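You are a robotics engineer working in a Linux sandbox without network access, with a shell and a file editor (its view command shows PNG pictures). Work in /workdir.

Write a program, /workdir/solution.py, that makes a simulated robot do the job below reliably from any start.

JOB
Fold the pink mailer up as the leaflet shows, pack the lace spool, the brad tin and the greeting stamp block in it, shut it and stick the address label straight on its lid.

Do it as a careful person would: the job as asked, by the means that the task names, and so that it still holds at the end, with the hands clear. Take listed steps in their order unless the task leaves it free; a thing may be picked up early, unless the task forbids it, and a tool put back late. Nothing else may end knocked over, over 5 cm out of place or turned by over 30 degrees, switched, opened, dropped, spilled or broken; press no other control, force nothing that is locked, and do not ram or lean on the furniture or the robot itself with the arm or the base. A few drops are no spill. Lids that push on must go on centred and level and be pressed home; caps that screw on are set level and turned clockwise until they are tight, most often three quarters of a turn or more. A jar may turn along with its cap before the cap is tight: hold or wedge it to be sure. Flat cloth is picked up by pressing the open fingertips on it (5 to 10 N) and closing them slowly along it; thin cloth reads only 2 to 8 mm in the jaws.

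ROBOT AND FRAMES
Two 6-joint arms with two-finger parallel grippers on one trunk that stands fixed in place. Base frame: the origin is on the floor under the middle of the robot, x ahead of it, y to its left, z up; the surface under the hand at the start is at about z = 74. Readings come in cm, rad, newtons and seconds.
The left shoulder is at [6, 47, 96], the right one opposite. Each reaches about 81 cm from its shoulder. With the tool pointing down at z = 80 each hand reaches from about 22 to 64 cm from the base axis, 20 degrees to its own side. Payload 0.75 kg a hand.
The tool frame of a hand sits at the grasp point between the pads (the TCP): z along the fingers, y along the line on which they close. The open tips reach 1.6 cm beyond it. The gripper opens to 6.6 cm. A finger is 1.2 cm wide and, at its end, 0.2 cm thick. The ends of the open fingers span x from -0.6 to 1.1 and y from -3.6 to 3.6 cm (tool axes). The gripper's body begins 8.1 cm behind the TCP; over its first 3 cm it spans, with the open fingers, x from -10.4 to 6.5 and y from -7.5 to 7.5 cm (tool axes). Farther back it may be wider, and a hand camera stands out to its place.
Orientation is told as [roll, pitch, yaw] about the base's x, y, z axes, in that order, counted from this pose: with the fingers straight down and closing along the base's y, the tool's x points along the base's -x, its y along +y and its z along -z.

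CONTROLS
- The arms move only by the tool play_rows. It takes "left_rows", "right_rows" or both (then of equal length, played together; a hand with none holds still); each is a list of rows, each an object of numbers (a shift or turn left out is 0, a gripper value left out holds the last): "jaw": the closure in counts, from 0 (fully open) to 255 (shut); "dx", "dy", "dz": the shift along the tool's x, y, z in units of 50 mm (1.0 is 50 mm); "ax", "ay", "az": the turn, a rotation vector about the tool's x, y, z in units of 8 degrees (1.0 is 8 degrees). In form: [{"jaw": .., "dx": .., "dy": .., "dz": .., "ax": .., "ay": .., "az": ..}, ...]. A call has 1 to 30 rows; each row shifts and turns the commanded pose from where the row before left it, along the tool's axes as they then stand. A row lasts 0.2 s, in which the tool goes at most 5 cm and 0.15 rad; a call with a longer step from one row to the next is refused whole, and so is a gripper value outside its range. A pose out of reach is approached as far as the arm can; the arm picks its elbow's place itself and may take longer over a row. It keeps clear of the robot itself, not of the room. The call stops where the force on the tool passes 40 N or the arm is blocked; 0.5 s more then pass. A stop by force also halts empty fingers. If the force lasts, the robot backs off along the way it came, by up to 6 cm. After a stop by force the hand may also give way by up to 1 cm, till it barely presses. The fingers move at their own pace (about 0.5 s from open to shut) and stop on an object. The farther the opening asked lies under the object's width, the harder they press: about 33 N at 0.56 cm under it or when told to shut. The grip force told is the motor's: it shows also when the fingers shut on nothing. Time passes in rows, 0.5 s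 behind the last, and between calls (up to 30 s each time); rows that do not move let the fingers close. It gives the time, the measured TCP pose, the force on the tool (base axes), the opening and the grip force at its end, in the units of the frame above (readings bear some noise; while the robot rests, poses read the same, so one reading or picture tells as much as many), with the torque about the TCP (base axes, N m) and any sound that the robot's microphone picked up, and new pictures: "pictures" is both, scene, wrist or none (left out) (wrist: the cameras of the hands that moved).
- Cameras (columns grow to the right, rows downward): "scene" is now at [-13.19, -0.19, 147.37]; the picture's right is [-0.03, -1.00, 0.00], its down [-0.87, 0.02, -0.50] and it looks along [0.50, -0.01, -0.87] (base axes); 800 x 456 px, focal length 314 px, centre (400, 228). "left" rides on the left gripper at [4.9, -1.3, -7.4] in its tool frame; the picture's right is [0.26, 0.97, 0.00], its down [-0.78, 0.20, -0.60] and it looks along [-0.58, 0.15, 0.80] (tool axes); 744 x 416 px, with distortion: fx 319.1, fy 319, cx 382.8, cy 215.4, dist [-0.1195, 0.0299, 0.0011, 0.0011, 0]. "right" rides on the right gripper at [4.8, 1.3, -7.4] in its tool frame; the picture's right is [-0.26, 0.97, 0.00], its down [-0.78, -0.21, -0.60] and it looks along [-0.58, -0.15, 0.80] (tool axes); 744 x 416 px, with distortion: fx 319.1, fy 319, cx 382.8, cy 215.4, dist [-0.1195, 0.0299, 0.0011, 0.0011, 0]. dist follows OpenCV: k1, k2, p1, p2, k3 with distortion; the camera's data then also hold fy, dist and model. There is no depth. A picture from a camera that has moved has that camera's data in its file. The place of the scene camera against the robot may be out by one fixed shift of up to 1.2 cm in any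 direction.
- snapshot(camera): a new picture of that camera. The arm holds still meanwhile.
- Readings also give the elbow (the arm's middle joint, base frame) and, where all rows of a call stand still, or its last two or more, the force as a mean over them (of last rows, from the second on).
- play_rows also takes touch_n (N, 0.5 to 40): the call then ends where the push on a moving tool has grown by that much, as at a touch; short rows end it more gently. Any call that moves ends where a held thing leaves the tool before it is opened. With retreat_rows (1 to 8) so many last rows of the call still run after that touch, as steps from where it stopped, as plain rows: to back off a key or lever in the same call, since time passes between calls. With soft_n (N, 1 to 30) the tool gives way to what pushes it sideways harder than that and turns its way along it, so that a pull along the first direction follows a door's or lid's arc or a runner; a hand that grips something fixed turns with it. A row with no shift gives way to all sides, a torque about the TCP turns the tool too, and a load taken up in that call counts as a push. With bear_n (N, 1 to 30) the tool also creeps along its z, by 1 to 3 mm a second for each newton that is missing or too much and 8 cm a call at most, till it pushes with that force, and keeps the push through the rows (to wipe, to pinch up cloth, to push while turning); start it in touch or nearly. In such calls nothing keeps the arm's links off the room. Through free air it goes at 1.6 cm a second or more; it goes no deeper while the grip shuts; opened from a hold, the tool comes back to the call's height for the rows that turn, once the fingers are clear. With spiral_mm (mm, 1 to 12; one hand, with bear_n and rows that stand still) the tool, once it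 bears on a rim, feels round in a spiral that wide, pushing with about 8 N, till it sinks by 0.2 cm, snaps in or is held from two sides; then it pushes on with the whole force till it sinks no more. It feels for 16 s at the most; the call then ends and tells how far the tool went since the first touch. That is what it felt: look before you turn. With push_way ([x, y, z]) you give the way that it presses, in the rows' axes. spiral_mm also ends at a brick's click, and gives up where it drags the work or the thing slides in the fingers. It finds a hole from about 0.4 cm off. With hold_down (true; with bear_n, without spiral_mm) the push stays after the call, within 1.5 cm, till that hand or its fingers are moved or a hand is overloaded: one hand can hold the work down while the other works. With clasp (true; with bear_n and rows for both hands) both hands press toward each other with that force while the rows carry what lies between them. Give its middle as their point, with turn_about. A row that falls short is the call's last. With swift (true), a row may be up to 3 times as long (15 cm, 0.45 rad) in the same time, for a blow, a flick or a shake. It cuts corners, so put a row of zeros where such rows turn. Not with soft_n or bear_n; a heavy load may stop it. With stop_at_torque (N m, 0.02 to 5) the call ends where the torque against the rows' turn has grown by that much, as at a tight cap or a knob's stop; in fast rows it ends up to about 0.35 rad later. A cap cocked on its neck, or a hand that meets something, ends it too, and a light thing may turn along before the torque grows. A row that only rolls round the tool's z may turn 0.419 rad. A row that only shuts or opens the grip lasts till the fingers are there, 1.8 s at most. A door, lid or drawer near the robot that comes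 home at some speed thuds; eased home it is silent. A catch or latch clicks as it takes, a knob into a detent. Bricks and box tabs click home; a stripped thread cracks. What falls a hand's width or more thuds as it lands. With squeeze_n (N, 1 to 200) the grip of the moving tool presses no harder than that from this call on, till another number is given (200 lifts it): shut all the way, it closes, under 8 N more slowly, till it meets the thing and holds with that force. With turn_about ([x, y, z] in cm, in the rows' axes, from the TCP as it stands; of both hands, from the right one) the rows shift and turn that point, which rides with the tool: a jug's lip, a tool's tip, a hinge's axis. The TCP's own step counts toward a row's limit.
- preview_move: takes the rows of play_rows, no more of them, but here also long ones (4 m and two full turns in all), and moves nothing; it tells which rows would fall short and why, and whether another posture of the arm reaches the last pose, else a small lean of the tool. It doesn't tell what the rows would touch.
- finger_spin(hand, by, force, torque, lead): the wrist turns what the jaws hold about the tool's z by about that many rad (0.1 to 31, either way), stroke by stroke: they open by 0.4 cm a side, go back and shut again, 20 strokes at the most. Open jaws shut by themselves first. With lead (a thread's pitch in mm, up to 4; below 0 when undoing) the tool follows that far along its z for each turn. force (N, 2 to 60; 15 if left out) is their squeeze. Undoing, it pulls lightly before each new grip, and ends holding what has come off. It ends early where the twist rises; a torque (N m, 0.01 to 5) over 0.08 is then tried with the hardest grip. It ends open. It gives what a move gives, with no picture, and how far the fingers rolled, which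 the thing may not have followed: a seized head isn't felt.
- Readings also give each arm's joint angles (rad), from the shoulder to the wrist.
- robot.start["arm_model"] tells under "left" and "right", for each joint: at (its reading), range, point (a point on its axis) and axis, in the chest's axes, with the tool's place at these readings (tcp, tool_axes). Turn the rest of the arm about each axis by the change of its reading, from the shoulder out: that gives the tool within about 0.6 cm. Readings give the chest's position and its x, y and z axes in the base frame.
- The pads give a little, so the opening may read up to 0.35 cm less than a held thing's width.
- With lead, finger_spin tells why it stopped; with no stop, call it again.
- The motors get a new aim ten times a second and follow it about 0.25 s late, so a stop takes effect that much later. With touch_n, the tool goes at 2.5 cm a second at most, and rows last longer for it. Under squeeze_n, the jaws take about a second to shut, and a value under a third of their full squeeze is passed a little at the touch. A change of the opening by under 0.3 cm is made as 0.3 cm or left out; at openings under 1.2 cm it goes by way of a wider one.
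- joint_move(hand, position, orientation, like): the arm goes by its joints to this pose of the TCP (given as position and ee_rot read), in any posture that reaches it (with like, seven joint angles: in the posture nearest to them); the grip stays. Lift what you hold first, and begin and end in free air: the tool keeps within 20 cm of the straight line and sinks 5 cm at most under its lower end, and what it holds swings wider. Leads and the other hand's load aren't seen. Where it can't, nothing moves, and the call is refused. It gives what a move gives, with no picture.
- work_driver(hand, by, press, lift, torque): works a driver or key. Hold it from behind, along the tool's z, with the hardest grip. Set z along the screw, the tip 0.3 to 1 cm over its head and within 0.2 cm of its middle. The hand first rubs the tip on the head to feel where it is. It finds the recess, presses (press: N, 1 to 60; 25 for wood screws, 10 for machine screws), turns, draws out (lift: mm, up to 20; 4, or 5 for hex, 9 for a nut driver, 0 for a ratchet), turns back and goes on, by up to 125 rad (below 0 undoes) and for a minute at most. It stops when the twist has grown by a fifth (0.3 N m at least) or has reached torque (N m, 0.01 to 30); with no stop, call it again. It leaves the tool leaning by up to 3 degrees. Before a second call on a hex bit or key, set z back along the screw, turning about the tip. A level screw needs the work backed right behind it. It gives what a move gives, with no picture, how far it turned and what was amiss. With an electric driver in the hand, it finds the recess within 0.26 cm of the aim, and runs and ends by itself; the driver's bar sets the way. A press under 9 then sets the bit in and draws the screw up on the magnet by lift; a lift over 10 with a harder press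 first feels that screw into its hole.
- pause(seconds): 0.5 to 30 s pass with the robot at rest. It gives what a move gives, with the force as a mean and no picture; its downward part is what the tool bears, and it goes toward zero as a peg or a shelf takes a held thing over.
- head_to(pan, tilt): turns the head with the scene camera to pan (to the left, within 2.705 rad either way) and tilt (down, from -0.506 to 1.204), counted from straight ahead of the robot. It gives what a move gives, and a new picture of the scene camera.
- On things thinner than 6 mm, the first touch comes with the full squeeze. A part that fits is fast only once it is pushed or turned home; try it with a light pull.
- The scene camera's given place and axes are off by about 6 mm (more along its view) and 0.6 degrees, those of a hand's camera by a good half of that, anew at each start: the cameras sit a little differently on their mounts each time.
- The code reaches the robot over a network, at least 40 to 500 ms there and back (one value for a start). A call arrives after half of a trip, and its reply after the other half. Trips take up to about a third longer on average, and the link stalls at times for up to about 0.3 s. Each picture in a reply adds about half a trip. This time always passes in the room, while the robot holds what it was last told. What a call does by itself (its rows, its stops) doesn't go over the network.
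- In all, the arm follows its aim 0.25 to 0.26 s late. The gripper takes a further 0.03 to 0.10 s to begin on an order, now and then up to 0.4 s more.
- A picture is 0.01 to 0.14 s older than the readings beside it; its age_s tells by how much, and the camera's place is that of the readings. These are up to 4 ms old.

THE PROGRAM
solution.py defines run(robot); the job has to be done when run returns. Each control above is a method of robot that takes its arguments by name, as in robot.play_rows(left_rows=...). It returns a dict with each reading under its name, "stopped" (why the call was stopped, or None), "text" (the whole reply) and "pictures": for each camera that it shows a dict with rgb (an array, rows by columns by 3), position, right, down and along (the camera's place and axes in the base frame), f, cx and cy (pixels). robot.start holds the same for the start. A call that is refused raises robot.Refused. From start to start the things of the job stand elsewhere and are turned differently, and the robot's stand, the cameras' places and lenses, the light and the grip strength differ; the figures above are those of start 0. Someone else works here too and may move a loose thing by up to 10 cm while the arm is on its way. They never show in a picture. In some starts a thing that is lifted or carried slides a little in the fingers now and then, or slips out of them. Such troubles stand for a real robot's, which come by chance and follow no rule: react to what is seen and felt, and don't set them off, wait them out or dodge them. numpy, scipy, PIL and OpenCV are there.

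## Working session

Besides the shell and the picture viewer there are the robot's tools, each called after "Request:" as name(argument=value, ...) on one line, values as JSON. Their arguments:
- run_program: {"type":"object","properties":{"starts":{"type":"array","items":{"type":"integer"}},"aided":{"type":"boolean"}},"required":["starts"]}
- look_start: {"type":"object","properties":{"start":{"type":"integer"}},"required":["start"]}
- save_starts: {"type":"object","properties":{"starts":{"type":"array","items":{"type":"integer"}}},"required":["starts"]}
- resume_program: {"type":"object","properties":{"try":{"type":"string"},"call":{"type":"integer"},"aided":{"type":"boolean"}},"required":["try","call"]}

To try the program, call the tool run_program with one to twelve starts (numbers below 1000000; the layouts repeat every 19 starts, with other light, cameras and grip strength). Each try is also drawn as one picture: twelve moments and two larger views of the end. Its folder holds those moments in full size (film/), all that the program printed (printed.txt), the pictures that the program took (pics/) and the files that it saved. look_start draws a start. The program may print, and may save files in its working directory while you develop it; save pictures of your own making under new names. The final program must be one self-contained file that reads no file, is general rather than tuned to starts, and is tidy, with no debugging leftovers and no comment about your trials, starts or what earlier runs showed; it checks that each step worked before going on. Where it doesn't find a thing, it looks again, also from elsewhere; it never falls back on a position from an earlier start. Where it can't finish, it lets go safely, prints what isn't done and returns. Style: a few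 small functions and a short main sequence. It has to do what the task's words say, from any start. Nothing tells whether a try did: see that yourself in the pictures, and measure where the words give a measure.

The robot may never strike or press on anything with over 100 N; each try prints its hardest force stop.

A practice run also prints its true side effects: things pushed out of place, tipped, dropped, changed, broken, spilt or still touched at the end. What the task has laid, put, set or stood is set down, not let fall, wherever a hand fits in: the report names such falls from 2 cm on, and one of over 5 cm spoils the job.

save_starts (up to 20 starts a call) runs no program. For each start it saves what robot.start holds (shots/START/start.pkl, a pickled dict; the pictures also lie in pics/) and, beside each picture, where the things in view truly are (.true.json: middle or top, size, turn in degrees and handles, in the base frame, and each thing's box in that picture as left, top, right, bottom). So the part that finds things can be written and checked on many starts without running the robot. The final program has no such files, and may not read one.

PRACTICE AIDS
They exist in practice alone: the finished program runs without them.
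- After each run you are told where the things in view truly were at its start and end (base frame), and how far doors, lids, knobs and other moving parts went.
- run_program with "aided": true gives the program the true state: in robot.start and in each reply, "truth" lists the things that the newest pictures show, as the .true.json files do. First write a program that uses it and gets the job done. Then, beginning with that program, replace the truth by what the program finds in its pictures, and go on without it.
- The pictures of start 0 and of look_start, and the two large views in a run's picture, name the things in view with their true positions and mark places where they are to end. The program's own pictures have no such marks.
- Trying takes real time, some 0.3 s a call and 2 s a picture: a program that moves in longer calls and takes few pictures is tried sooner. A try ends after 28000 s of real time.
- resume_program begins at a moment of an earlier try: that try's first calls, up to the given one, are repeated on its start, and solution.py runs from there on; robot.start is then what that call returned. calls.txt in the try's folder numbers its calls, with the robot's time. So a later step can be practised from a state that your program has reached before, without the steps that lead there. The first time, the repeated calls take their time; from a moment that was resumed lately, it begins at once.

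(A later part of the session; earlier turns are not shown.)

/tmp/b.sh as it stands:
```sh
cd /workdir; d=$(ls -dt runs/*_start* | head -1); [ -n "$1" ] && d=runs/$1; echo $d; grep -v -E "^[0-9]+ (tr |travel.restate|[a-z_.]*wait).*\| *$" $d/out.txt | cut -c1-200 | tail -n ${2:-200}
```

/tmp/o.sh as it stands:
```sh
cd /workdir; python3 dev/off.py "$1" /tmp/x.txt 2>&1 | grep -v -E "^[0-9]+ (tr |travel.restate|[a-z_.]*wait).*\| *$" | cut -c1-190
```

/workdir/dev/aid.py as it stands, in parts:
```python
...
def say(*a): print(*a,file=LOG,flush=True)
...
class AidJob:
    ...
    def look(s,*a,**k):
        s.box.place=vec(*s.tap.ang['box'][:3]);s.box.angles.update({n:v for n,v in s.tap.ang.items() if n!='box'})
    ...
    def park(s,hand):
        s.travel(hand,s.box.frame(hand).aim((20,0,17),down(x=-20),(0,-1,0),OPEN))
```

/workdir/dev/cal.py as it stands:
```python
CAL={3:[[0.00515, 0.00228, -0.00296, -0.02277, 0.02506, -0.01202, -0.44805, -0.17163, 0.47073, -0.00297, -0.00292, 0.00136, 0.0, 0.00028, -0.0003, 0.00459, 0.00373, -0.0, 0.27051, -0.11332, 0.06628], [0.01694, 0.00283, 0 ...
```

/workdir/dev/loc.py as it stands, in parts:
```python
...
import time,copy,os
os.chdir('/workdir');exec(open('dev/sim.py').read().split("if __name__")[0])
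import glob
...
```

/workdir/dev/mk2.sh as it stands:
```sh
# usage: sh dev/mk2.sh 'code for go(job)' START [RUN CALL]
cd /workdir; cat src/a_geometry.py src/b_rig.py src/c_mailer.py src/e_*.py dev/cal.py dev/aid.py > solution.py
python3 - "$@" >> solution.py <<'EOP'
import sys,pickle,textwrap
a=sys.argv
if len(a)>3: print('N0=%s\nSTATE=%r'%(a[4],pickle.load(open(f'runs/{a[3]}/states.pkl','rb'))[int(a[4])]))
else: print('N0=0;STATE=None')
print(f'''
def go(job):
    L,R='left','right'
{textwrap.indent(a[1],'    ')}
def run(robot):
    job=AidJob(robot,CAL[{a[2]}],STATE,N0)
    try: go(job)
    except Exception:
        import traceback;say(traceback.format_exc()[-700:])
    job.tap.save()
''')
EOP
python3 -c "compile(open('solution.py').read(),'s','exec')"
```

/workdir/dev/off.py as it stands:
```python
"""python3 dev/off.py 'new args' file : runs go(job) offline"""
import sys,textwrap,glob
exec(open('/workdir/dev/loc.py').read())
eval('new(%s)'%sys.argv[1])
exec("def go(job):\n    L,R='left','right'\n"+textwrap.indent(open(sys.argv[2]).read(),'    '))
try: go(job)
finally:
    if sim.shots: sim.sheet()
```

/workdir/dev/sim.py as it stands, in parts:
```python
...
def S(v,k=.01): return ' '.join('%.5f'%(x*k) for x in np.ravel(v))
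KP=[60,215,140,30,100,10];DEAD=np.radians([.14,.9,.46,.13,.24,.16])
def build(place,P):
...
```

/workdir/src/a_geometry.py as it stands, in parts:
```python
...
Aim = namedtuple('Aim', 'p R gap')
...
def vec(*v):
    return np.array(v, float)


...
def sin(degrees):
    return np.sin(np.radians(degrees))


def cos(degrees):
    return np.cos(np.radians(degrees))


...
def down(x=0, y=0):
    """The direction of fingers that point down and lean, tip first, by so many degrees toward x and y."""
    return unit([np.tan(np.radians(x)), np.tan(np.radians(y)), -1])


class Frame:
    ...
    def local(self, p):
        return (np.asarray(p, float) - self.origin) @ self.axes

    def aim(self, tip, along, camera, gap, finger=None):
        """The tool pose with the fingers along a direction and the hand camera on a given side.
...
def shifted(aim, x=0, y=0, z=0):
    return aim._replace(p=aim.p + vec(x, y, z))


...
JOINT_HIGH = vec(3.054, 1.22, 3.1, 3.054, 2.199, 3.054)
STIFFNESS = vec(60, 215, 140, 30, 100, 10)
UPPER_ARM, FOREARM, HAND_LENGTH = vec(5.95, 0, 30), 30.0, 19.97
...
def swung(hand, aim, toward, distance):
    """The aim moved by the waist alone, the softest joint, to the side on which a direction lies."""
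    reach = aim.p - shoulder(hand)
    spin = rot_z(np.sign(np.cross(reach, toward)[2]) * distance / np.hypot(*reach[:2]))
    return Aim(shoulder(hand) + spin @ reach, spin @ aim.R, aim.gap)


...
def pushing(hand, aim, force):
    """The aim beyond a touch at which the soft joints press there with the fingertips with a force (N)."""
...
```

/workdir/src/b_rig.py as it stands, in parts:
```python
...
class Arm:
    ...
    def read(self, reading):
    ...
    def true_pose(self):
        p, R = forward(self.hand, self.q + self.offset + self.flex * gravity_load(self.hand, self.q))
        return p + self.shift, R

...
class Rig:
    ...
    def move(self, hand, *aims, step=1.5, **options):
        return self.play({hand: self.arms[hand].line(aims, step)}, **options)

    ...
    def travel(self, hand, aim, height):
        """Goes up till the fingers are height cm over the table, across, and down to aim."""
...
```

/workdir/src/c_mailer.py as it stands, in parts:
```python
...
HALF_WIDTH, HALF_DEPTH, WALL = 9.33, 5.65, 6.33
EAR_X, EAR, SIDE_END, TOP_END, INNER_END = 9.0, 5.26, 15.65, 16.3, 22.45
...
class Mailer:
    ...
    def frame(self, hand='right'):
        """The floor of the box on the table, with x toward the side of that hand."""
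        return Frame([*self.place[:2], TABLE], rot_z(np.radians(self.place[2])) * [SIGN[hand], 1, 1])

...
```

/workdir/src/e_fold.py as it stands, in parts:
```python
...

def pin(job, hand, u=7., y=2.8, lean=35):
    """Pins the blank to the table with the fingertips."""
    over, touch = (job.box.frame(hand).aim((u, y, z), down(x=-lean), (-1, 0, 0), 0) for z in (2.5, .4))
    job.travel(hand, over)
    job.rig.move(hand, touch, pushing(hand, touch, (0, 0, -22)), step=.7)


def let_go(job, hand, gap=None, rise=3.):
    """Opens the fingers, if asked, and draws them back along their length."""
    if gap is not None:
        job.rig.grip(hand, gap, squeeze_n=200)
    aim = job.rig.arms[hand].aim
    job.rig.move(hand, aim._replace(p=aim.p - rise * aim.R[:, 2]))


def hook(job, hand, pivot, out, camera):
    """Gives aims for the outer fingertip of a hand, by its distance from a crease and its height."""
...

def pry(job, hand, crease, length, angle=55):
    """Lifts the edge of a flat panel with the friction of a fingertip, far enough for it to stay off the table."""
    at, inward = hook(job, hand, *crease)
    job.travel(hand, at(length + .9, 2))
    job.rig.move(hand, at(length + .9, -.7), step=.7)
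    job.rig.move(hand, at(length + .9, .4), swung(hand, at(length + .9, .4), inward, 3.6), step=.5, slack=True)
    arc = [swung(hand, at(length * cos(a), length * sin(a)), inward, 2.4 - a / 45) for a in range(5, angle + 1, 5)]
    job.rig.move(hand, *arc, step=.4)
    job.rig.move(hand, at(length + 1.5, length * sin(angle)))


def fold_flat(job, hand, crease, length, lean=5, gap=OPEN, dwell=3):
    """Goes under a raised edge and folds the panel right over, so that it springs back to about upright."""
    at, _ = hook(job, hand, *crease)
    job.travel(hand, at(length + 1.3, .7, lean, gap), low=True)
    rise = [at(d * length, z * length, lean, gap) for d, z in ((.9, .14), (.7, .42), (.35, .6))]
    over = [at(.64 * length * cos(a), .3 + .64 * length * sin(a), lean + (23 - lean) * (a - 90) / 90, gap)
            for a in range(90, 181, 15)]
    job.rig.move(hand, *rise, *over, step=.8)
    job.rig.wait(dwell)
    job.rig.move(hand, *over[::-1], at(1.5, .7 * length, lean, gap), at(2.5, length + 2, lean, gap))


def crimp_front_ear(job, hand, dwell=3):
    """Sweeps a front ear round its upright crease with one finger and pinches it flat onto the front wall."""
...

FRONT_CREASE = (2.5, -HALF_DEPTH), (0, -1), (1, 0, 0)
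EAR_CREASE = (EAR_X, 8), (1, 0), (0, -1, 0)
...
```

```bash
cd /workdir; python3 - <<'E'
import re
s=open('src/a_geometry.py').read()
s=s.replace("vec(60, 215, 140, 30, 100, 10)","vec(80, 280, 270, 60, 120, 10)")
open('src/a_geometry.py','w').write(s)
s=open('dev/sim.py').read()
s=s.replace("KP=[60,215,140,30,100,10]","KP=[80,280,270,60,120,10]")
open('dev/sim.py','w').write(s)
s=open('src/e_fold.py').read()
a=s.index('def pry(');b=s.index('def fold_flat')
s=s[:a]+'''def pry(job, hand, crease, length, angle=55, force=8):
    """Lifts the edge of a flat panel with the friction of a fingertip, far enough for it to stay off the table."""
    at, inward = hook(job, hand, *crease)
    job.travel(hand, at(length + .9, 2, 8))
    job.rig.move(hand, at(length + .9, -.7, 8), step=.7)
    job.rig.move(hand, at(length + .9, .4, 8), swung(hand, at(length + .9, .4, 8), inward, 3.6), step=.5, slack=True)
    arc = [pushing(hand, at(length * cos(a), length * sin(a), 8), inward * force * (1 - a / 80))
           for a in range(3, angle + 1, 4)]
    job.rig.move(hand, *arc, step=.6)
    job.rig.move(hand, at(length + 1.5, length * sin(angle)))


'''+s[b:]
s=s.replace("pushing(hand, touch, (0, 0, -22))","pushing(hand, touch, (0, 0, -26))")
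s=s.replace("FRONT_CREASE = (2.5, -HALF_DEPTH)","def front_crease(u):\n    return (u, -HALF_DEPTH), (0, -1), (1, 0, 0)\n\n\nFRONT_CREASE = (2.5, -HALF_DEPTH)")
open('src/e_fold.py','w').write(s)
E
cat > /tmp/x.txt <<'E'
job.park(R);pin(job,L);job.look()
pry(job,R,front_crease(-2.5),WALL);job.look()
fold_flat(job,R,front_crease(2.5),WALL);job.look()
for h in (R,L):
    if h==L:
        let_go(job,L);job.park(L);pin(job,R);job.look()
    pry(job,h,EAR_CREASE,EAR);job.look()
    fold_flat(job,h,EAR_CREASE,EAR);job.look()
    crimp_front_ear(job,h);job.look()
E
sh /tmp/o.sh "err=.1,place=(37,-5,-88)"; sh dev/mk2.sh "$(cat /tmp/x.txt)" 0 026_start0 16
```

```text
1 tr r [22.9 -5 26.4] e[0.1 0 0] F[0 0 0] w6.6 |  box[37 -5 -88 0] 
7 go.pin l [7 2.9 0.6] e[-1.8 1.6 3.8] F[0 0 28] w-0.3 |  
9 go.pry r [-2.6 -9.8 0.5] e[-0.1 -0.2 0.8] F[8 -4 28] w6.6 |   deck/right rail
10 go.pry r [-1.8 -8.6 0.5] e[-1.1 -2 -0.4] F[-1 -7 3] w6.6 |  
11 go.pry r [-2 -5.6 6] e[0.2 -0.4 0.2] F[3 -3 3] w6.6 | fw=58 
12 go.pry r [-2.4 -10.2 5.3] e[0.1 -0.1 -0.2] F[0 0 0] w6.6 | fw=23 
13 fold_flat.travel r [2.7 -10 1] e[0.2 0 0] F[0 0 0] w6.6 |  
14 go.fold_flat r [2.4 1.5 2.3] e[-0.1 0.1 0.7] F[6 -5 14] w6.6 | fw=171 lfe=-66 rfe=-62 box[37.4 -4.9 -87.7 0] 
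16 go.fold_flat r [2.6 -4.8 8.5] e[0.1 0.1 -0.1] F[0 0 0] w6.6 | fw=94 lfe=-44 rfe=-43 
18 go.pry r [12 8.4 0.5] e[0.1 0.4 0.8] F[3 -3 21] w6.6 |  
19 go.pry r [11.1 7.5 0.5] e[2 1.7 -0.4] F[6 4 4] w6.6 |  
20 go.pry r [8.2 8 5.3] e[0.2 0.4 0.4] F[1 0 1] w6.6 | rbe=63 box[37.7 -4.9 -86.9 0] 
21 go.pry r [12.5 7.9 4.7] e[0.1 -0.1 0.1] F[0 0 0] w6.6 | rbe=27 
22 fold_flat.travel r [12.4 8.1 1] e[0.1 0.1 0] F[0 0 0] w6.6 |  
23 go.fold_flat r [2.6 8.3 1.8] e[0 0.3 0.2] F[0 0 0] w6.6 | rbe=179 
25 go.fold_flat r [8.2 7.9 7.5] e[0 -0.1 -0.1] F[0 0 0] w6.6 | rbe=99 
26 tr r [12 -10.1 2.4] e[0.1 0 0] F[0 0 1] w2.0 | fw=92 rfe=-31 
27 go.crimp_front_ear r [6.5 -6.4 2.7] e[-0.2 0.2 0.3] F[1 0 1] w6.6 | fw=124 rfe=-13 box[38.4 -4.8 -83 0] 
28 go.crimp_front_ear r [5.7 -5.3 2.6] e[0 0.2 0.2] F[0 0 0] w-0.2 | fw=97 
30 crimp_front_ear.grip r [5.6 -5.7 2.5] e[-0.1 -0.2 0.1] F[2 -3 5] w6.6 | fw=135 rfe=-16 box[38.6 -4.8 -82.2 0] 
31 go.crimp_front_ear r [9.7 -5.8 8] e[0.1 -0.1 0] F[0 0 0] w6.6 | fw=94 rfe=-11 
32 go.let_go l [9.3 1 0.6] e[-1 0.2 1.3] F[-4 2 9] w-0.3 |  box[36.9 -2.6 -82.5 0] 
33 tr l [19.7 0.2 17.3] e[-0.3 0.2 0.3] F[0 0 0] w6.6 |  box[36.6 -2.2 -82.6 0] 
36 go.pin r [6.9 3 0.6] e[-1.2 2 3.2] F[0 0 26] w-0.3 |  
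38 go.pry l [11.9 7.9 0.5] e[0 -0.1 0.7] F[5 -4 26] w6.6 |  
39 go.pry l [11.9 7.7 0.5] e[2.1 2.6 -0.4] F[7 7 9] w6.6 |  
40 go.pry l [9.8 8.7 4.8] e[1.5 1.1 -0.1] F[10 0 2] w6.7 | fw=124 l=2 lbe=-25 low=-8 rfe=-22 row=17 rlw=10 box[37.5 -2.2 -87.6 16.9] 
41 go.pry l [12.6 8 4.5] e[0.2 0 -0.1] F[0 0 0] w6.6 | fw=94 l=0 lbe=-8 low=-1 rfe=-12 row=2 rlw=2 box[37.3 -1.9 -86.6 1.9] 
42 fold_flat.travel l [12.4 8.1 1.2] e[0.1 0.1 0.2] F[0 0 0] w6.6 |  
43 go.fold_flat l [2.4 8.4 2] e[-0.1 0.4 0.4] F[0 0 0] w6.6 | lbe=-5 
45 go.fold_flat l [8.4 7.7 7.4] e[0.1 -0.3 -0.1] F[0 0 0] w6.6 | lbe=-8 
46 tr l [12.1 -10.2 2.1] e[0.2 -0.1 -0.3] F[0 0 1] w2.0 | lfe=-31 lbe=-1 row=0 rlw=0 box[37.3 -1.8 -86.6 0.1] 
47 go.crimp_front_ear l [11 -4.2 3] e[4.3 2.5 0.6] F[5 -2 1] w6.6 | fw=103 lfe=47 lbe=-12 low=-14 lwt=7 liw=3 row=4 rlw=3 box[39.5 -1.9 -95.3 3.7] force
48 go.crimp_front_ear l [10.6 -3.6 3.2] e[4.8 2 0.8] F[2 -2 1] w6.0 | fw=99 lfe=58 box[39.8 -1.8 -96.8 4] force
49 crimp_front_ear.wait | fw=97 lfe=63 
50 crimp_front_ear.grip l [10.6 -3.7 3.2] e[0 -0.1 0] F[3 -1 1] w6.6 |  box[39.9 -1.7 -97.7 3.7] 
51 go.crimp_front_ear l [10.6 -3.5 3.1] e[0.9 2.3 -4.9] F[3 -2 2] w6.6 |  force
```

Request:
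resume_program(try="026_start0", call=16, aided=true)

```text
start 0: the program ran to its end; ended at 183 s after 47 calls; force stops 0; side effects: swap box right side is still touched; picture: runs/028_start0/film.png
truly, at the start (base frame, cm): pink mailer middle [31.5, -7.0, 74.1], turned -54.0 degrees; lace spool middle [28.0, 34.5, 75.3], turned 88.0 degrees; pink mailer inside top [31.9, -6.8, 74.3], turned -54.0 degrees; brad tin middle [27.6, 25.1, 75.3], turned -92.0 degrees; greeting stamp block middle [32.8, 29.6, 75.3], turned -92.0 degrees; address label middle [39.6, 29.4, 82.0], turned -92.0 degrees; pink mailer back wall middle [38.6, -1.8, 74.1], turned to -0.0 degrees (shut 90.0, open 0.0); pink mailer left back ear middle [31.7, 7.4, 74.1], turned to 0.0 degrees (shut 90.0, open 0.0); pink mailer lid middle [45.6, 3.3, 74.1], turned to -0.0 degrees (shut 90.0, open 0.0); pink mailer left outer wall middle [24.1, 3.0, 74.1], turned to -0.0 degrees (shut 90.0, open 0.0); pink mailer right back ear middle [45.3, -11.1, 74.1], turned to 0.0 degrees (shut 90.0, open 0.0); pink mailer front wall middle [24.5, -12.2, 74.1], turned to 0.0 degrees (shut 90.0, open 0.0); pink mailer left lid wing middle [39.4, 11.8, 74.1], turned to 0.0 degrees (shut 90.0, open 0.0); pink mailer right outer wall middle [39.0, -17.1, 74.1], turned to -0.0 degrees (shut 90.0, open 0.0); pink mailer left wall top middle [22.1, 5.8, 74.1], turned to 0.0 degrees (shut 90.0, open 0.0); pink mailer right lid wing middle [51.9, -5.1, 74.1], turned to 0.0 degrees (shut 90.0, open 0.0)
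truly, at the end (base frame, cm): pink mailer middle [36.5, -2.7, 74.2], turned -88.0 degrees; lace spool middle [28.0, 34.5, 75.3], turned 88.0 degrees; pink mailer inside top [36.9, -2.7, 74.3], turned -88.0 degrees; brad tin middle [27.6, 25.1, 75.3], turned -92.0 degrees; greeting stamp block middle [32.8, 29.6, 75.3], turned -92.0 degrees; address label middle [39.6, 29.4, 82.0], turned -92.0 degrees; pink mailer right outer wall middle [37.0, -15.2, 74.1], turned to 0.0 degrees (shut 90.0, open 0.0); pink mailer right back ear middle [45.5, -10.9, 76.6], turned to 99.7 degrees (shut 90.0, open 0.0); pink mailer right wall top middle [37.2, -18.7, 74.1], turned to 0.0 degrees (shut 90.0, open 0.0); pink mailer right inner wall middle [37.3, -22.1, 74.2], turned to 0.0 degrees (shut 90.0, open 0.0); pink mailer left front ear middle [27.3, 8.4, 74.2], turned to 0.0 degrees (shut 90.0, open 0.0); pink mailer left outer wall middle [35.9, 9.8, 74.2], turned to -0.0 degrees (shut 90.0, open 0.0); pink mailer back wall middle [45.3, -2.3, 74.2], turned to 0.0 degrees (shut 90.0, open 0.0); pink mailer left wall top middle [35.8, 13.3, 74.2], turned to -0.0 degrees (shut 90.0, open 0.0); pink mailer right front ear middle [28.3, -14.6, 74.2], turned to 0.5 degrees (shut 90.0, open 0.0); pink mailer right lid wing middle [54.4, -12.5, 74.2], turned to 0.5 degrees (shut 90.0, open 0.0)
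truly, parts that move: pink mailer back wall turns from 90 (shut) to 0 (open) degrees: -0 at the start, -0 to -0 on the way, 0 at the end; pink mailer left back ear turns from 90 (shut) to 0 (open) degrees: 0 at the start, -0.4 to 172 on the way, 99.5 at the end; pink mailer lid turns from 90 (shut) to 0 (open) degrees: -0 at the start, -0 to -0 on the way, 0 at the end; pink mailer left outer wall turns from 90 (shut) to 0 (open) degrees: -0 at the start, -0 to -0 on the way, -0 at the end; pink mailer right back ear turns from 90 (shut) to 0 (open) degrees: 0 at the start, 0 to 172 on the way, 99.7 at the end; pink mailer front wall turns from 90 (shut) to 0 (open) degrees: 0 at the start, 0 to 0.1 on the way, 0.1 at the end; pink mailer left lid wing turns from 90 (shut) to 0 (open) degrees: 0 at the start, 0 to 0.1 on the way, 0.1 at the end; pink mailer right outer wall turns from 90 (shut) to 0 (open) degrees: -0 at the start, -0 to 0.1 on the way, 0 at the end
```

```bash
sh /tmp/b.sh
```

```text
runs/028_start0
17 tr r [20 -0.1 17.1] e[0 -0.1 0.1] F[-2 5 -1] w6.6 |  box[37.1 -5.2 -87 0] 
19 go.pin l [7.1 3.1 0.6] e[-1.8 1.8 3.9] F[-3 2 29] w0.0 |  
21 go.pry r [-2.6 -9.8 0.6] e[-0.1 -0.2 0.9] F[9 -5 24] w6.6 |  
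22 go.pry r [-1.8 -8.6 0.6] e[-1.1 -2.1 -0.3] F[1 -7 3] w6.6 |  
23 go.pry r [-2.3 -5.2 6] e[-0.1 0.1 0.3] F[2 -1 -2] w6.6 |  
24 go.pry r [-2.6 -10.2 5.5] e[-0.1 0 0] F[-6 3 -2] w6.6 |  
25 fold_flat.travel r [2.4 -9.9 1.1] e[-0.1 0 0.1] F[-5 3 -3] w6.6 |  
26 go.fold_flat r [2.4 1.4 1.7] e[-0.1 0 0.1] F[2 -3 12] w6.6 |  
28 go.fold_flat r [2.6 -5 8.5] e[0.1 -0.1 -0.1] F[-3 2 -2] w6.6 |  
30 go.pry r [12 8.1 0.5] e[0.2 0.1 0.7] F[6 -9 21] w6.6 |  
31 go.pry r [11 7.3 0.5] e[2 1.4 -0.4] F[4 3 6] w6.6 |  
32 go.pry r [8.3 8.1 5.2] e[0.2 0.4 0.3] F[3 -4 0] w6.6 | rbe=29 box[37.4 -5.2 -85 0] 
33 go.pry r [12.4 8.1 4.6] e[0 0.1 0] F[-3 5 -4] w6.6 | rbe=25 
34 fold_flat.travel r [12.3 8.1 0.9] e[0 0.1 -0.1] F[3 -5 1] w6.6 |  
35 go.fold_flat r [2.7 8.3 2.1] e[0.1 0.3 0.5] F[4 -1 15] w6.6 | rbe=172 
37 go.fold_flat r [8.2 7.9 7.5] e[0 -0.1 -0.1] F[-5 6 -2] w6.6 | rbe=100 
39 go.crimp_front_ear r [6.7 -6.5 2.3] e[0 0.1 -0.1] F[3 -3 0] w6.6 |  
40 go.crimp_front_ear r [5.7 -5.2 2.3] e[0 0.3 -0.1] F[0 1 2] w0.0 |  
42 crimp_front_ear.grip r [5.7 -5.3 2.3] e[0 0.2 -0.1] F[-1 1 1] w6.6 |  
43 go.crimp_front_ear r [9.6 -5.5 8.1] e[0 0.2 0.1] F[-1 0 -3] w6.6 |  
44 go.let_go l [9.7 1.8 0.6] e[-0.8 0.4 1.4] F[-5 2 3] w0.0 |  box[36.1 -3.1 -85 0] 
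48 go.pin r [7 2.9 0.6] e[-1.2 1.7 3] F[-1 2 29] w0.0 |  
50 go.pry l [11.9 8 0.5] e[0 0 0.8] F[7 -6 17] w6.6 |  
51 go.pry l [11.1 6.8 0.5] e[1.4 1.6 -0.4] F[5 2 5] w6.6 |  box[35.9 -2.9 -84 0] 
52 go.pry l [8.7 8.1 5] e[0.5 0.5 0.1] F[8 -3 1] w6.6 | lbe=57 box[36.5 -2.7 -88 0] 
53 go.pry l [12.5 8.1 4.6] e[0.1 0.1 0] F[-6 5 -3] w6.6 | lbe=25 
54 fold_flat.travel l [12.3 8.2 1.1] e[0 0.2 0.1] F[4 -4 2] w6.6 |  
55 go.fold_flat l [2.7 8.4 2.2] e[0.1 0.4 0.6] F[-2 4 3] w6.6 | lbe=172 
57 go.fold_flat l [8.4 7.9 7.4] e[0.2 -0.1 -0.1] F[-6 6 -2] w6.6 | lbe=100 
59 go.crimp_front_ear l [6.7 -6.5 2.5] e[0 0.1 0.1] F[5 -3 1] w6.6 |  
60 go.crimp_front_ear l [5.7 -5.3 2.5] e[0 0.2 0.1] F[2 -1 1] w0.0 |  
62 crimp_front_ear.grip l [5.7 -5.3 2.4] e[0 0.2 0] F[0 -1 1] w6.6 |  
63 go.crimp_front_ear l [9.6 -5.6 8.1] e[0 0.1 0.1] F[0 0 -3] w6.6 |  
```

```bash
cd /workdir; sh /tmp/b.sh 027_start0 | head -50
```

```text
runs/027_start0
17 tr r [20 -0.1 17.1] e[0 -0.1 0.1] F[-2 5 -1] w6.6 |  box[37.1 -5.2 -87 0] 
19 _run_code.go l [7.1 3 0.6] e[-1.7 3.9 4.6] F[-10 13 32] w0.0 |  
## 5 1 3 0.3
21 _run_code.go r [2.5 -9.7 0.5] e[0 -0.1 0.9] F[9 -5 26] w6.6 |  
22 _run_code.go r [3.3 -8.6 0.4] e[-0.4 -0.9 -0.3] F[1 -4 3] w6.6 |  
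23 _run_code.go r [2.6 -7.8 1.8] e[-0.2 -0.1 0.2] F[0 0 -4] w6.6 |  
24 _run_code.go r [2.4 -10.3 2.5] e[-0.1 -0.1 0.2] F[-3 1 -4] w6.6 |  
## 5 1 6 0.3
25 go.travel r [2.4 -9.7 2.2] e[-0.1 -0.1 0] F[4 -2 1] w6.6 |  
26 _run_code.go r [2.2 -9.6 0.4] e[-0.3 0 0.9] F[9 -6 23] w6.6 |  
27 _run_code.go r [3.3 -8.4 0.4] e[-1.2 -1.8 -0.3] F[-2 -7 3] w6.6 |  box[37.2 -5.2 -85 0] 
28 _run_code.go r [3.2 -8.3 1.1] e[-0.1 -1.6 -0.7] F[5 -9 -7] w6.6 | fw=6 
29 _run_code.go r [2.3 -10.2 2.4] e[-0.2 0 0.1] F[-3 3 -4] w6.6 | fw=0 
## 5 1 6 1.5
30 go.travel r [2.4 -9.6 2.5] e[-0.1 0 0.2] F[1 -1 -1] w6.6 |  
31 _run_code.go r [2.4 -9.5 0.4] e[-0.1 0.1 0.9] F[8 -7 22] w6.6 |  
32 _run_code.go r [3.2 -8.6 0.4] e[-1.5 -1.9 -0.3] F[-3 -6 4] w6.6 |  
33 _run_code.go r [3.1 -8.5 1] e[-0.2 -1.7 -0.8] F[4 -8 -5] w6.6 | fw=6 
34 _run_code.go r [2.2 -10.1 2.4] e[-0.3 0 0.2] F[-4 2 -3] w6.6 | fw=0 
## 15 1 6 0.3
35 go.travel r [2.3 -9.8 3] e[-0.2 -0.1 0.1] F[-4 3 -2] w6.6 |  
36 _run_code.go r [2.4 -9.8 1.7] e[-0.1 -0.1 1.6] F[-1 0 2] w6.6 |   right hand out of reach, approached as far as the arm can: row 2 (row 2: the arm would meet the robot's body; short by 0.3 cm and 0
37 _run_code.go r [3.6 -8.6 1.1] e[-1.2 -1.8 -0.1] F[-3 -8 3] w6.6 |  box[37.4 -5.2 -83 0] 
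38 _run_code.go r [3.3 -8.5 1.8] e[0.1 -1.5 -0.6] F[4 -9 -5] w6.6 | fw=6 
39 _run_code.go r [2.4 -10.2 3.3] e[-0.1 0.1 0.4] F[-4 2 -4] w6.6 | fw=0 
## -3 1 6 0.3
40 go.travel r [2.6 -9.5 2.1] e[0.1 0.1 0.3] F[4 -3 1] w6.6 |  
41 _run_code.go r [2.4 -9.4 0.5] e[-0.1 0.2 1.4] F[12 -11 29] w6.4 |  
42 _run_code.go r [3.9 -7.4 0.6] e[-0.9 -0.6 0.4] F[1 -3 4] w6.6 |  
43 _run_code.go r [3.1 -6.5 1.7] e[-0.1 0.2 0.4] F[-2 1 -4] w6.6 |  
44 _run_code.go r [2.5 -10.2 2.1] e[0 0 0.3] F[-4 2 -3] w6.6 |  
## 0 -1 6 0.3
45 go.travel r [2.5 -13 2.3] e[0 0 0.3] F[-5 3 -3] w0.0 |  
46 _run_code.go r [2.7 -13.2 0.8] e[0.2 -0.1 1.5] F[1 0 2] w0.0 |   right hand out of reach, approached as far as the arm can: row 3 (row 3: the arm would meet the robot's body; short by 0.7 cm and 0.
47 _run_code.go r [2.7 -13.2 0.8] e[-1.9 -3.1 0.4] F[1 1 2] w0.0 |   right hand out of reach, approached as far as the arm can: row 1 (row 1: the arm would meet the robot's body; short by 0.4 cm and 0
48 _run_code.go r [2.6 -9.8 2] e[-0.4 0.4 0.5] F[-1 1 -3] w0.0 |  
49 _run_code.go r [2.2 -13.4 2.4] e[-0.3 0.3 0.4] F[-2 2 -4] w0.0 |  
## 0 -1 3 0.3
50 go.travel r [2.3 -12.8 2.2] e[-0.2 0.3 0.2] F[4 -3 1] w0.0 |  
51 _run_code.go r [2.3 -12.8 0.7] e[-0.2 0.3 1.4] F[2 -1 2] w0.0 |   right hand out of reach, approached as far as the arm can: row 3 (row 3: the arm would meet the robot's body; short by 0.5 cm and 0
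52 _run_code.go r [3.3 -10.9 0.7] e[-0.4 0.3 0.3] F[2 -1 1] w0.0 |  
53 _run_code.go r [2.3 -10.8 1.8] e[-0.5 0.4 0.6] F[-1 0 -3] w0.0 |  
54 _run_code.go r [2.1 -13.4 2.4] e[-0.4 0.3 0.4] F[-4 2 -3] w0.0 |  
## 5 1 9 0.3
55 go.travel r [2 -9.2 2.7] e[-0.5 0.4 0.4] F[4 -3 0] w6.6 |  
56 _run_code.go r [2.1 -9.3 0.5] e[-0.4 0.3 0.9] F[9 -6 19] w6.6 |  
57 _run_code.go r [4.1 -7.6 0.4] e[-1.6 -1.8 -0.3] F[-1 -10 4] w6.6 |  box[38.2 -5.2 -78 0] 
58 _run_code.go r [3.6 -7.4 1.3] e[0 -1.6 -0.7] F[8 -11 -5] w6.6 | fw=7 
59 _run_code.go r [2.1 -9.8 2.9] e[-0.4 0.3 0.6] F[-3 1 -4] w6.6 | fw=0 
```

```bash
cd /workdir; python3 - <<'E'
s=open('src/e_fold.py').read()
a=s.index('def pry(');b=s.index('def fold_flat')
s=s[:a]+'''def pry(job, hand, crease, length, angle=50, force=7):
    """Lifts the edge of a flat panel with the friction of a fingertip, far enough for it to stay off the table."""
    at, inward = hook(job, hand, *crease)
    job.travel(hand, at(length + .9, 2))
    job.rig.move(hand, at(length + .9, -.7), step=.7)
    job.rig.move(hand, at(length + .9, .4), swung(hand, at(length + .9, .4), inward, 1.5 + force / 4), step=.5, slack=True)
    arc = [pushing(hand, at(length * cos(a), length * sin(a)), force * (1 - a / 150) * vec(*inward[:2] * cos(a), -sin(a)))
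           for a in range(2, angle + 1, 4)]
    job.rig.move(hand, *arc, step=.6)
    job.rig.move(hand, at(length + 1.5, length * sin(angle)))


'''+s[b:]
a=s.index('def pin(');b=s.index('def let_go')
s=s[:a]+'''def pin(job, hand, u=7., y=2.8, lean=35, against=(0, 0)):
    """Pins the blank to the table with the fingertips."""
    side = job.box.frame(hand)
    over, touch = (side.aim((u, y, z), down(x=-lean), (-1, 0, 0), 0) for z in (2.5, .4))
    job.travel(hand, over)
    job.rig.move(hand, touch, pushing(hand, touch, side.axes @ vec(*against, -26)), step=.7)


def unpin(job, hand):
    """Takes the load off the fingertips where they stand and lifts them."""
    here = Aim(*job.rig.arms[hand].true_pose(), job.rig.arms[hand].aim.gap)
    job.rig.move(hand, here, shifted(here, z=2.5), step=.8)


'''+s[b:]
open('src/e_fold.py','w').write(s)
E
cat > /tmp/x.txt <<'E'
job.park(R);pin(job,L,u=6,against=(0,-5));job.look()
pry(job,R,front_crease(-4),WALL,force=14);job.look()
fold_flat(job,R,front_crease(2.5),WALL);job.look()
job.tap.snapshot(camera='scene')
E
sh /tmp/o.sh "err=.1,place=(37,-5,-88)" | grep -v "^ "; sh dev/mk2.sh "$(cat /tmp/x.txt)" 0 026_start0 16
```

```text
1 tr r [22.9 -5 26.4] e[0.1 0 0] F[0 0 0] w6.6 |  box[37 -5 -88 0] 
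7 go.pin l [6 2.9 0.6] e[-1.2 3.3 4.2] F[2 4 29] w-0.3 |  
9 go.pry r [-4.1 -9.8 0.3] e[-0.1 -0.2 0.8] F[7 -4 28] w6.6 |  
10 go.pry r [-3.3 -8.6 0.3] e[-1.8 -3.3 -0.4] F[-2 -11 2] w6.7 |  
11 go.pry r [-3.6 -6.8 4.9] e[-0.8 -2 0.4] F[2 -8 7] w6.6 | fw=46 
12 go.pry r [-3.9 -10.3 5] e[0.1 -0.1 -0.2] F[0 0 0] w6.6 | fw=17 
13 fold_flat.travel r [2.7 -10 1] e[0.2 0 0] F[0 0 0] w6.6 |  
14 go.fold_flat r [2.4 1.5 2.2] e[-0.1 0 0.6] F[6 -5 14] w6.6 | fw=171 lfe=-67 rfe=-63 box[37.2 -5 -87.5 0] 
16 go.fold_flat r [2.6 -4.8 8.5] e[0.1 0.1 -0.1] F[0 0 0] w6.6 | fw=94 lfe=-44 rfe=-43 
Traceback (most recent call last):
AttributeError: 'Sim' object has no attribute 'snapshot'
```

Request:
resume_program(try="026_start0", call=16, aided=true)

```text
start 0: the program ran to its end; ended at 73 s after 13 calls; force stops 0; side effects: swap box is still touched; picture: runs/029_start0/film.png
truly, at the start (base frame, cm): pink mailer middle [31.5, -7.0, 74.1], turned -54.0 degrees; lace spool middle [28.0, 34.5, 75.3], turned 88.0 degrees; pink mailer inside top [31.9, -6.8, 74.3], turned -54.0 degrees; brad tin middle [27.6, 25.1, 75.3], turned -92.0 degrees; greeting stamp block middle [32.8, 29.6, 75.3], turned -92.0 degrees; address label middle [39.6, 29.4, 82.0], turned -92.0 degrees; pink mailer back wall middle [38.6, -1.8, 74.1], turned to -0.0 degrees (shut 90.0, open 0.0); pink mailer left back ear middle [31.7, 7.4, 74.1], turned to 0.0 degrees (shut 90.0, open 0.0); pink mailer lid middle [45.6, 3.3, 74.1], turned to -0.0 degrees (shut 90.0, open 0.0); pink mailer left outer wall middle [24.1, 3.0, 74.1], turned to -0.0 degrees (shut 90.0, open 0.0); pink mailer right back ear middle [45.3, -11.1, 74.1], turned to 0.0 degrees (shut 90.0, open 0.0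); pink mailer front wall middle [24.5, -12.2, 74.1], turned to 0.0 degrees (shut 90.0, open 0.0); pink mailer left lid wing middle [39.4, 11.8, 74.1], turned to 0.0 degrees (shut 90.0, open 0.0); pink mailer right outer wall middle [39.0, -17.1, 74.1], turned to -0.0 degrees (shut 90.0, open 0.0); pink mailer left wall top middle [22.1, 5.8, 74.1], turned to 0.0 degrees (shut 90.0, open 0.0); pink mailer right lid wing middle [51.9, -5.1, 74.1], turned to 0.0 degrees (shut 90.0, open 0.0)
truly, at the end (base frame, cm): pink mailer middle [37.1, -5.2, 74.1], turned -87.0 degrees; lace spool middle [28.0, 34.5, 75.3], turned 88.0 degrees; pink mailer inside top [37.5, -5.2, 74.3], turned -87.0 degrees; brad tin middle [27.6, 25.1, 75.3], turned -92.0 degrees; greeting stamp block middle [32.8, 29.6, 75.3], turned -92.0 degrees; address label middle [39.6, 29.4, 82.0], turned -92.0 degrees; pink mailer left outer wall middle [36.4, 7.3, 74.2], turned to 0.0 degrees (shut 90.0, open 0.0); pink mailer left back ear middle [45.1, 6.7, 74.2], turned to 0.0 degrees (shut 90.0, open 0.0); pink mailer back wall middle [45.9, -4.8, 74.2], turned to 0.0 degrees (shut 90.0, open 0.0); pink mailer left wall top middle [36.2, 10.7, 74.2], turned to -0.0 degrees (shut 90.0, open 0.0); pink mailer front wall middle [28.3, -5.7, 74.2], turned to 0.7 degrees (shut 90.0, open 0.0); pink mailer left front ear middle [27.8, 5.8, 74.2], turned to 0.0 degrees (shut 90.0, open 0.0); pink mailer left inner wall middle [36.1, 14.2, 74.2], turned to -0.0 degrees (shut 90.0, open 0.0); pink mailer right front ear middle [29.0, -17.2, 74.2], turned to 0.0 degrees (shut 90.0, open 0.0); pink mailer right outer wall middle [37.7, -17.7, 74.2], turned to 0.0 degrees (shut 90.0, open 0.0); pink mailer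 left lid wing middle [54.0, 6.2, 74.2], turned to 0.1 degrees (shut 90.0, open 0.0)
truly, parts that move: pink mailer back wall turns from 90 (shut) to 0 (open) degrees: -0 at the start, -0 to -0 on the way, 0 at the end; pink mailer left back ear turns from 90 (shut) to 0 (open) degrees: 0 at the start, 0 to 0 on the way, 0 at the end; pink mailer lid turns from 90 (shut) to 0 (open) degrees: -0 at the start, -0 to -0 on the way, -0 at the end; pink mailer left outer wall turns from 90 (shut) to 0 (open) degrees: -0 at the start, -0 to -0 on the way, 0 at the end; pink mailer right back ear turns from 90 (shut) to 0 (open) degrees: 0 at the start, 0 to 0 on the way, 0 at the end; pink mailer front wall turns from 90 (shut) to 0 (open) degrees: 0 at the start, 0 to 0.7 on the way, 0.7 at the end; pink mailer left lid wing turns from 90 (shut) to 0 (open) degrees: 0 at the start, 0 to 0.1 on the way, 0.1 at the end; pink mailer right outer wall turns from 90 (shut) to 0 (open) degrees: -0 at the start, -0 to -0 on the way, 0 at the end
```

```bash
sh /tmp/b.sh
```

```text
runs/029_start0
17 tr r [20 -0.1 17.1] e[0 -0.1 0.1] F[-2 5 -1] w6.6 |  box[37.1 -5.2 -87 0] 
19 go.pin l [6.1 3 0.6] e[-1.2 3.5 4.3] F[-4 8 29] w0.0 |  
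21 go.pry r [-4.1 -9.8 0.4] e[-0.1 -0.2 0.8] F[10 -5 21] w6.6 |  
22 go.pry r [-3.3 -8.6 0.4] e[-1.8 -3.3 -0.3] F[-3 -9 4] w6.6 |  
23 go.pry r [-2.9 -4.8 4.8] e[-0.1 0.1 0.3] F[2 0 -2] w6.6 |  
24 go.pry r [-4.1 -10.2 5.2] e[-0.1 0 0.1] F[-6 3 -2] w6.6 |  
25 fold_flat.travel r [2.5 -9.9 1.1] e[0 0.1 0.1] F[-5 2 -2] w6.6 |  
26 go.fold_flat r [2.5 1.3 1.7] e[0 -0.1 0.1] F[1 -3 15] w6.6 |  
28 go.fold_flat r [2.7 -5 8.4] e[0.2 -0.1 -0.2] F[-1 0 -3] w6.6 |  
Traceback (most recent call last):
  File "solution.py", line 608, in run
    try: go(job)
         ~~^^^^^
  File "solution.py", line 605, in go
    job.tap.snapshot(camera='scene')
    ~~~~~~~~~~~~~~~~^^^^^^^^^^^^^^^^
  File "solution.py", line 558, in f
    a=job.rig.arms[h];a.read(r)
                      ~~~~~~^^^
  File "solution.py", line 200, in read
    R = Rotation.from_euler('xyz', reading[self.hand + '_ee_rot']).as_matrix() @ FINGERS_DOWN
                                   ~~~~~~~^^^^^^^^^^^^^^^^^^^^^^^
KeyError: 'left_ee_rot'
```

```bash
cd /workdir; cat > /tmp/x.txt <<'E'
job.look()
for force,dz in ((14,0),(14,-.7),(20,-.7)):
    job.look();say('##',force,dz)
    at, inward = hook(job, R, *front_crease(-4));length=WALL;hand=R
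    job.travel(hand, at(length + .9, 2))
    job.rig.move(hand, at(length + .9, -.7), step=.7)
    job.rig.move(hand, at(length + .9, .4), swung(hand, at(length + .9, .4), inward, 1.5 + force / 4), step=.5, slack=True)
    for a in range(2,27,3):
        job.rig.move(hand, pushing(hand, at(length * cos(a), length * sin(a)+dz), force * (1 - a / 150) * vec(*inward[:2] * cos(a), -sin(a))),step=.6)
        p,Q=job.rig.arms[R].true_pose();t=job.box.frame(R).local(p+Q@[.25,3.3,1.6]);t2=job.box.frame(R).local(p+Q@[.25,-3.3,1.6]);t=min(t,t2,key=lambda v:v[1])
        w=job.tap.ang['front wall'];say('   tip',t,'wall %.1f'%w,'edge z %.2f'%(.15+6.33*sin(w)),'lean %.1f'%np.degrees(np.arcsin((Q[:,2]@job.box.frame(R).axes)[1])))
        if a>8 and w<2: break
    job.rig.move(hand, at(length + 1.5, 3))
E
sh dev/mk2.sh "$(cat /tmp/x.txt)" 0 029_start0 19
```

```text
(no output)
```

Request:
resume_program(try="029_start0", call=19, aided=true)

```text
start 0: the program ran to its end; ended at 91 s after 29 calls; force stops 0; side effects: swap box is still touched; picture: runs/030_start0/film.png
truly, at the start (base frame, cm): pink mailer middle [31.5, -7.0, 74.1], turned -54.0 degrees; lace spool middle [28.0, 34.5, 75.3], turned 88.0 degrees; pink mailer inside top [31.9, -6.8, 74.3], turned -54.0 degrees; brad tin middle [27.6, 25.1, 75.3], turned -92.0 degrees; greeting stamp block middle [32.8, 29.6, 75.3], turned -92.0 degrees; address label middle [39.6, 29.4, 82.0], turned -92.0 degrees; pink mailer back wall middle [38.6, -1.8, 74.1], turned to -0.0 degrees (shut 90.0, open 0.0); pink mailer left back ear middle [31.7, 7.4, 74.1], turned to 0.0 degrees (shut 90.0, open 0.0); pink mailer lid middle [45.6, 3.3, 74.1], turned to -0.0 degrees (shut 90.0, open 0.0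); pink mailer left outer wall middle [24.1, 3.0, 74.1], turned to -0.0 degrees (shut 90.0, open 0.0); pink mailer right back ear middle [45.3, -11.1, 74.1], turned to 0.0 degrees (shut 90.0, open 0.0); pink mailer front wall middle [24.5, -12.2, 74.1], turned to 0.0 degrees (shut 90.0, open 0.0); pink mailer left lid wing middle [39.4, 11.8, 74.1], turned to 0.0 degrees (shut 90.0, open 0.0); pink mailer right outer wall middle [39.0, -17.1, 74.1], turned to -0.0 degrees (shut 90.0, open 0.0); pink mailer left wall top middle [22.1, 5.8, 74.1], turned to 0.0 degrees (shut 90.0, open 0.0); pink mailer right lid wing middle [51.9, -5.1, 74.1], turned to 0.0 degrees (shut 90.0, open 0.0)
truly, at the end (base frame, cm): pink mailer middle [37.7, -4.9, 74.1], turned -87.0 degrees; lace spool middle [28.0, 34.5, 75.3], turned 88.0 degrees; pink mailer inside top [38.1, -4.9, 74.3], turned -87.0 degrees; brad tin middle [27.6, 25.1, 75.3], turned -92.0 degrees; greeting stamp block middle [32.8, 29.6, 75.3], turned -92.0 degrees; address label middle [39.6, 29.4, 82.0], turned -92.0 degrees; pink mailer left outer wall middle [37.0, 7.6, 74.2], turned to 0.1 degrees (shut 90.0, open 0.0); pink mailer front wall middle [28.9, -5.4, 74.2], turned to -0.0 degrees (shut 90.0, open 0.0); pink mailer left back ear middle [45.7, 7.1, 74.2], turned to 0.1 degrees (shut 90.0, open 0.0); pink mailer left front ear middle [28.4, 6.1, 74.2], turned to 0.0 degrees (shut 90.0, open 0.0); pink mailer left wall top middle [36.8, 11.1, 74.2], turned to -0.0 degrees (shut 90.0, open 0.0); pink mailer back wall middle [46.5, -4.4, 74.2], turned to 0.0 degrees (shut 90.0, open 0.0); pink mailer left inner wall middle [36.6, 14.5, 74.2], turned to -0.0 degrees (shut 90.0, open 0.0); pink mailer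 left lid wing middle [54.6, 6.6, 74.2], turned to 0.1 degrees (shut 90.0, open 0.0); pink mailer right front ear middle [29.7, -16.9, 74.2], turned to 0.1 degrees (shut 90.0, open 0.0); pink mailer lid middle [55.1, -3.9, 74.2], turned to -0.0 degrees (shut 90.0, open 0.0)
truly, parts that move: pink mailer back wall turns from 90 (shut) to 0 (open) degrees: -0 at the start, -0 to -0 on the way, 0 at the end; pink mailer left back ear turns from 90 (shut) to 0 (open) degrees: 0 at the start, 0 to 0.1 on the way, 0.1 at the end; pink mailer lid turns from 90 (shut) to 0 (open) degrees: -0 at the start, -0 to -0 on the way, -0 at the end; pink mailer left outer wall turns from 90 (shut) to 0 (open) degrees: -0 at the start, -0 to 0.1 on the way, 0.1 at the end; pink mailer right back ear turns from 90 (shut) to 0 (open) degrees: 0 at the start, 0 to 0 on the way, 0 at the end; pink mailer front wall turns from 90 (shut) to 0 (open) degrees: 0 at the start, 0 to 14.3 on the way, -0 at the end; pink mailer left lid wing turns from 90 (shut) to 0 (open) degrees: 0 at the start, 0 to 0.1 on the way, 0.1 at the end; pink mailer right outer wall turns from 90 (shut) to 0 (open) degrees: -0 at the start, -0 to -0 on the way, 0 at the end
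```

```bash
sh /tmp/b.sh
```

```text
runs/030_start0
## 14 0
20 tr r [-4 -9.8 2.1] e[0 -0.2 -0.1] F[0 1 2] w6.6 |  box[37.1 -5.2 -87 0] 
21 _run_code.go r [-4 -9.8 0.4] e[0 -0.2 0.8] F[10 -6 22] w6.6 |  
22 _run_code.go r [-3.2 -8.6 0.4] e[-1.7 -3.3 -0.3] F[-1 -11 4] w6.6 |  
23 _run_code.go r [-3.4 -8.5 0.4] e[-1.2 -4 -0.6] F[14 -19 8] w6.6 |  
   tip [ -3.36 -11.83   0.15] wall 0.1 edge z 0.16 lean 4.8
24 _run_code.go r [-3.4 -8.5 0.5] e[-1.2 -3.8 -0.7] F[5 -15 -4] w6.6 |  
   tip [ -3.35 -11.81   0.27] wall 1.4 edge z 0.30 lean 4.7
25 _run_code.go r [-3.4 -8.5 0.6] e[-1.2 -3.8 -0.8] F[5 -13 -3] w6.6 | fw=2 
   tip [ -3.38 -11.82   0.38] wall 2.4 edge z 0.42 lean 4.7
26 _run_code.go r [-3.4 -8.5 0.7] e[-1.2 -3.7 -1] F[2 -12 -4] w6.6 |  
   tip [ -3.38 -11.82   0.43] wall 2.8 edge z 0.46 lean 4.7
27 _run_code.go r [-3.4 -8.5 1] e[-1.2 -3.6 -0.9] F[2 -10 -4] w6.6 | fw=5 
   tip [ -3.39 -11.79   0.72] wall 5.3 edge z 0.73 lean 4.7
28 _run_code.go r [-3.4 -8.5 1.3] e[-1.2 -3.5 -0.9] F[1 -10 -5] w6.6 | fw=8 
   tip [ -3.39 -11.78   1.  ] wall 7.9 edge z 1.02 lean 4.7
29 _run_code.go r [-3.4 -8.4 1.5] e[-1.1 -3.4 -0.9] F[2 -10 -4] w6.6 | fw=11 
   tip [ -3.36 -11.73   1.27] wall 10.6 edge z 1.31 lean 4.6
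30 _run_code.go r [-3.4 -8.4 1.8] e[-1.1 -3.3 -0.9] F[1 -10 -5] w6.6 | fw=12 
   tip [ -3.39 -11.71   1.49] wall 12.5 edge z 1.52 lean 4.6
31 _run_code.go r [-3.4 -8.4 1.9] e[-1.1 -3.3 -0.9] F[2 -10 -6] w6.6 | fw=14 
   tip [ -3.38 -11.66   1.68] wall 14.3 edge z 1.71 lean 4.5
32 _run_code.go r [-4 -10.2 3.3] e[0 0 0.1] F[-5 2 -3] w6.6 | fw=0 
## 14 -0.7
34 _run_code.go r [-3.5 -9.7 0.4] e[0.5 -0.1 0.8] F[16 -8 24] w6.6 |  
35 _run_code.go r [-3 -8.6 0.4] e[-1.6 -3.3 -0.3] F[-1 -12 3] w6.6 |  
36 _run_code.go r [-3.4 -8.5 0.4] e[-1.1 -3.9 0.1] F[21 -22 21] w6.6 |  
   tip [ -3.28 -11.78   0.12] wall 0.3 edge z 0.18 lean 4.6
37 _run_code.go r [-3.3 -8.5 0.4] e[-1.1 -3.8 -0.1] F[12 -18 0] w6.6 |  
   tip [ -3.27 -11.77   0.14] wall 0.4 edge z 0.19 lean 4.6
38 _run_code.go r [-3.3 -8.5 0.4] e[-1.1 -3.7 -0.4] F[8 -14 -2] w6.6 |  
   tip [ -3.29 -11.77   0.15] wall 0.5 edge z 0.21 lean 4.6
39 _run_code.go r [-3.3 -8.5 0.5] e[-1.1 -3.6 -0.5] F[8 -13 -3] w6.6 |  
   tip [ -3.29 -11.77   0.21] wall 1.0 edge z 0.26 lean 4.6
40 _run_code.go r [-3.9 -10.3 3.3] e[0.1 0 0] F[-6 3 -3] w6.6 |  
## 20 -0.7
42 _run_code.go r [-3.8 -9.5 0.4] e[0.2 0.1 0.8] F[10 -5 20] w6.6 |  
43 _run_code.go r [-2.9 -8.5 0.3] e[-2.4 -4.4 -0.4] F[0 -15 4] w6.6 |  box[37.3 -5.2 -86 0] 
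44 _run_code.go r [-3.5 -8.1 0.4] e[-2.1 -5.3 -0.1] F[16 -26 18] w6.6 |  box[37.7 -4.9 -87 0] 
   tip [ -3.45 -11.37   0.13] wall 0.0 edge z 0.15 lean 5.0
45 _run_code.go r [-3.5 -8.1 0.5] e[-2.1 -5.1 -0.3] F[5 -18 -1] w6.6 |  
   tip [ -3.46 -11.35   0.16] wall 0.4 edge z 0.19 lean 5.1
46 _run_code.go r [-3.5 -8.1 0.5] e[-2.1 -4.9 -0.4] F[4 -16 -2] w6.6 |  
   tip [ -3.48 -11.34   0.17] wall 0.4 edge z 0.19 lean 5.1
47 _run_code.go r [-3.5 -8.1 0.5] e[-2.1 -4.8 -0.6] F[0 -15 -4] w6.6 |  
   tip [ -3.49 -11.36   0.17] wall 0.6 edge z 0.22 lean 5.0
48 _run_code.go r [-4 -10.2 3.3] e[0 0 0] F[-6 3 -3] w6.6 |  
```

```bash
cd /workdir; cat > /tmp/x.txt <<'E'
job.look()
for force,dz in ((14,0),):
    job.look();say('##',force,dz)
    at, inward = hook(job, R, *front_crease(-4));length=WALL;hand=R
    job.travel(hand, at(length + .9, 2))
    job.rig.move(hand, at(length + .9, -.7), step=.7)
    job.rig.move(hand, at(length + .9, .4), swung(hand, at(length + .9, .4), inward, 1.5 + force / 4), step=.5, slack=True)
    for a in range(2,62,4):
        job.rig.move(hand, pushing(hand, at(length * cos(a), length * sin(a)+dz), force * (1 - a / 150) * vec(*inward[:2] * cos(a), -sin(a))),step=.6)
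        p,Q=job.rig.arms[R].true_pose();t=job.box.frame(R).local(p+Q@[.25,3.3,1.6]);t2=job.box.frame(R).local(p+Q@[.25,-3.3,1.6]);t=min(t,t2,key=lambda v:v[1])
        w=job.tap.ang['front wall'];say('   a',a,'tip',t,'wall %.1f'%w,'edge y z %.2f %.2f'%(-5.65-6.33*cos(w),.15+6.33*sin(w)))
        if a>18 and w<2: break
    job.rig.move(hand, at(length + 1.5, 4))
E
sh dev/mk2.sh "$(cat /tmp/x.txt)" 0 029_start0 19
```

```text
(no output)
```

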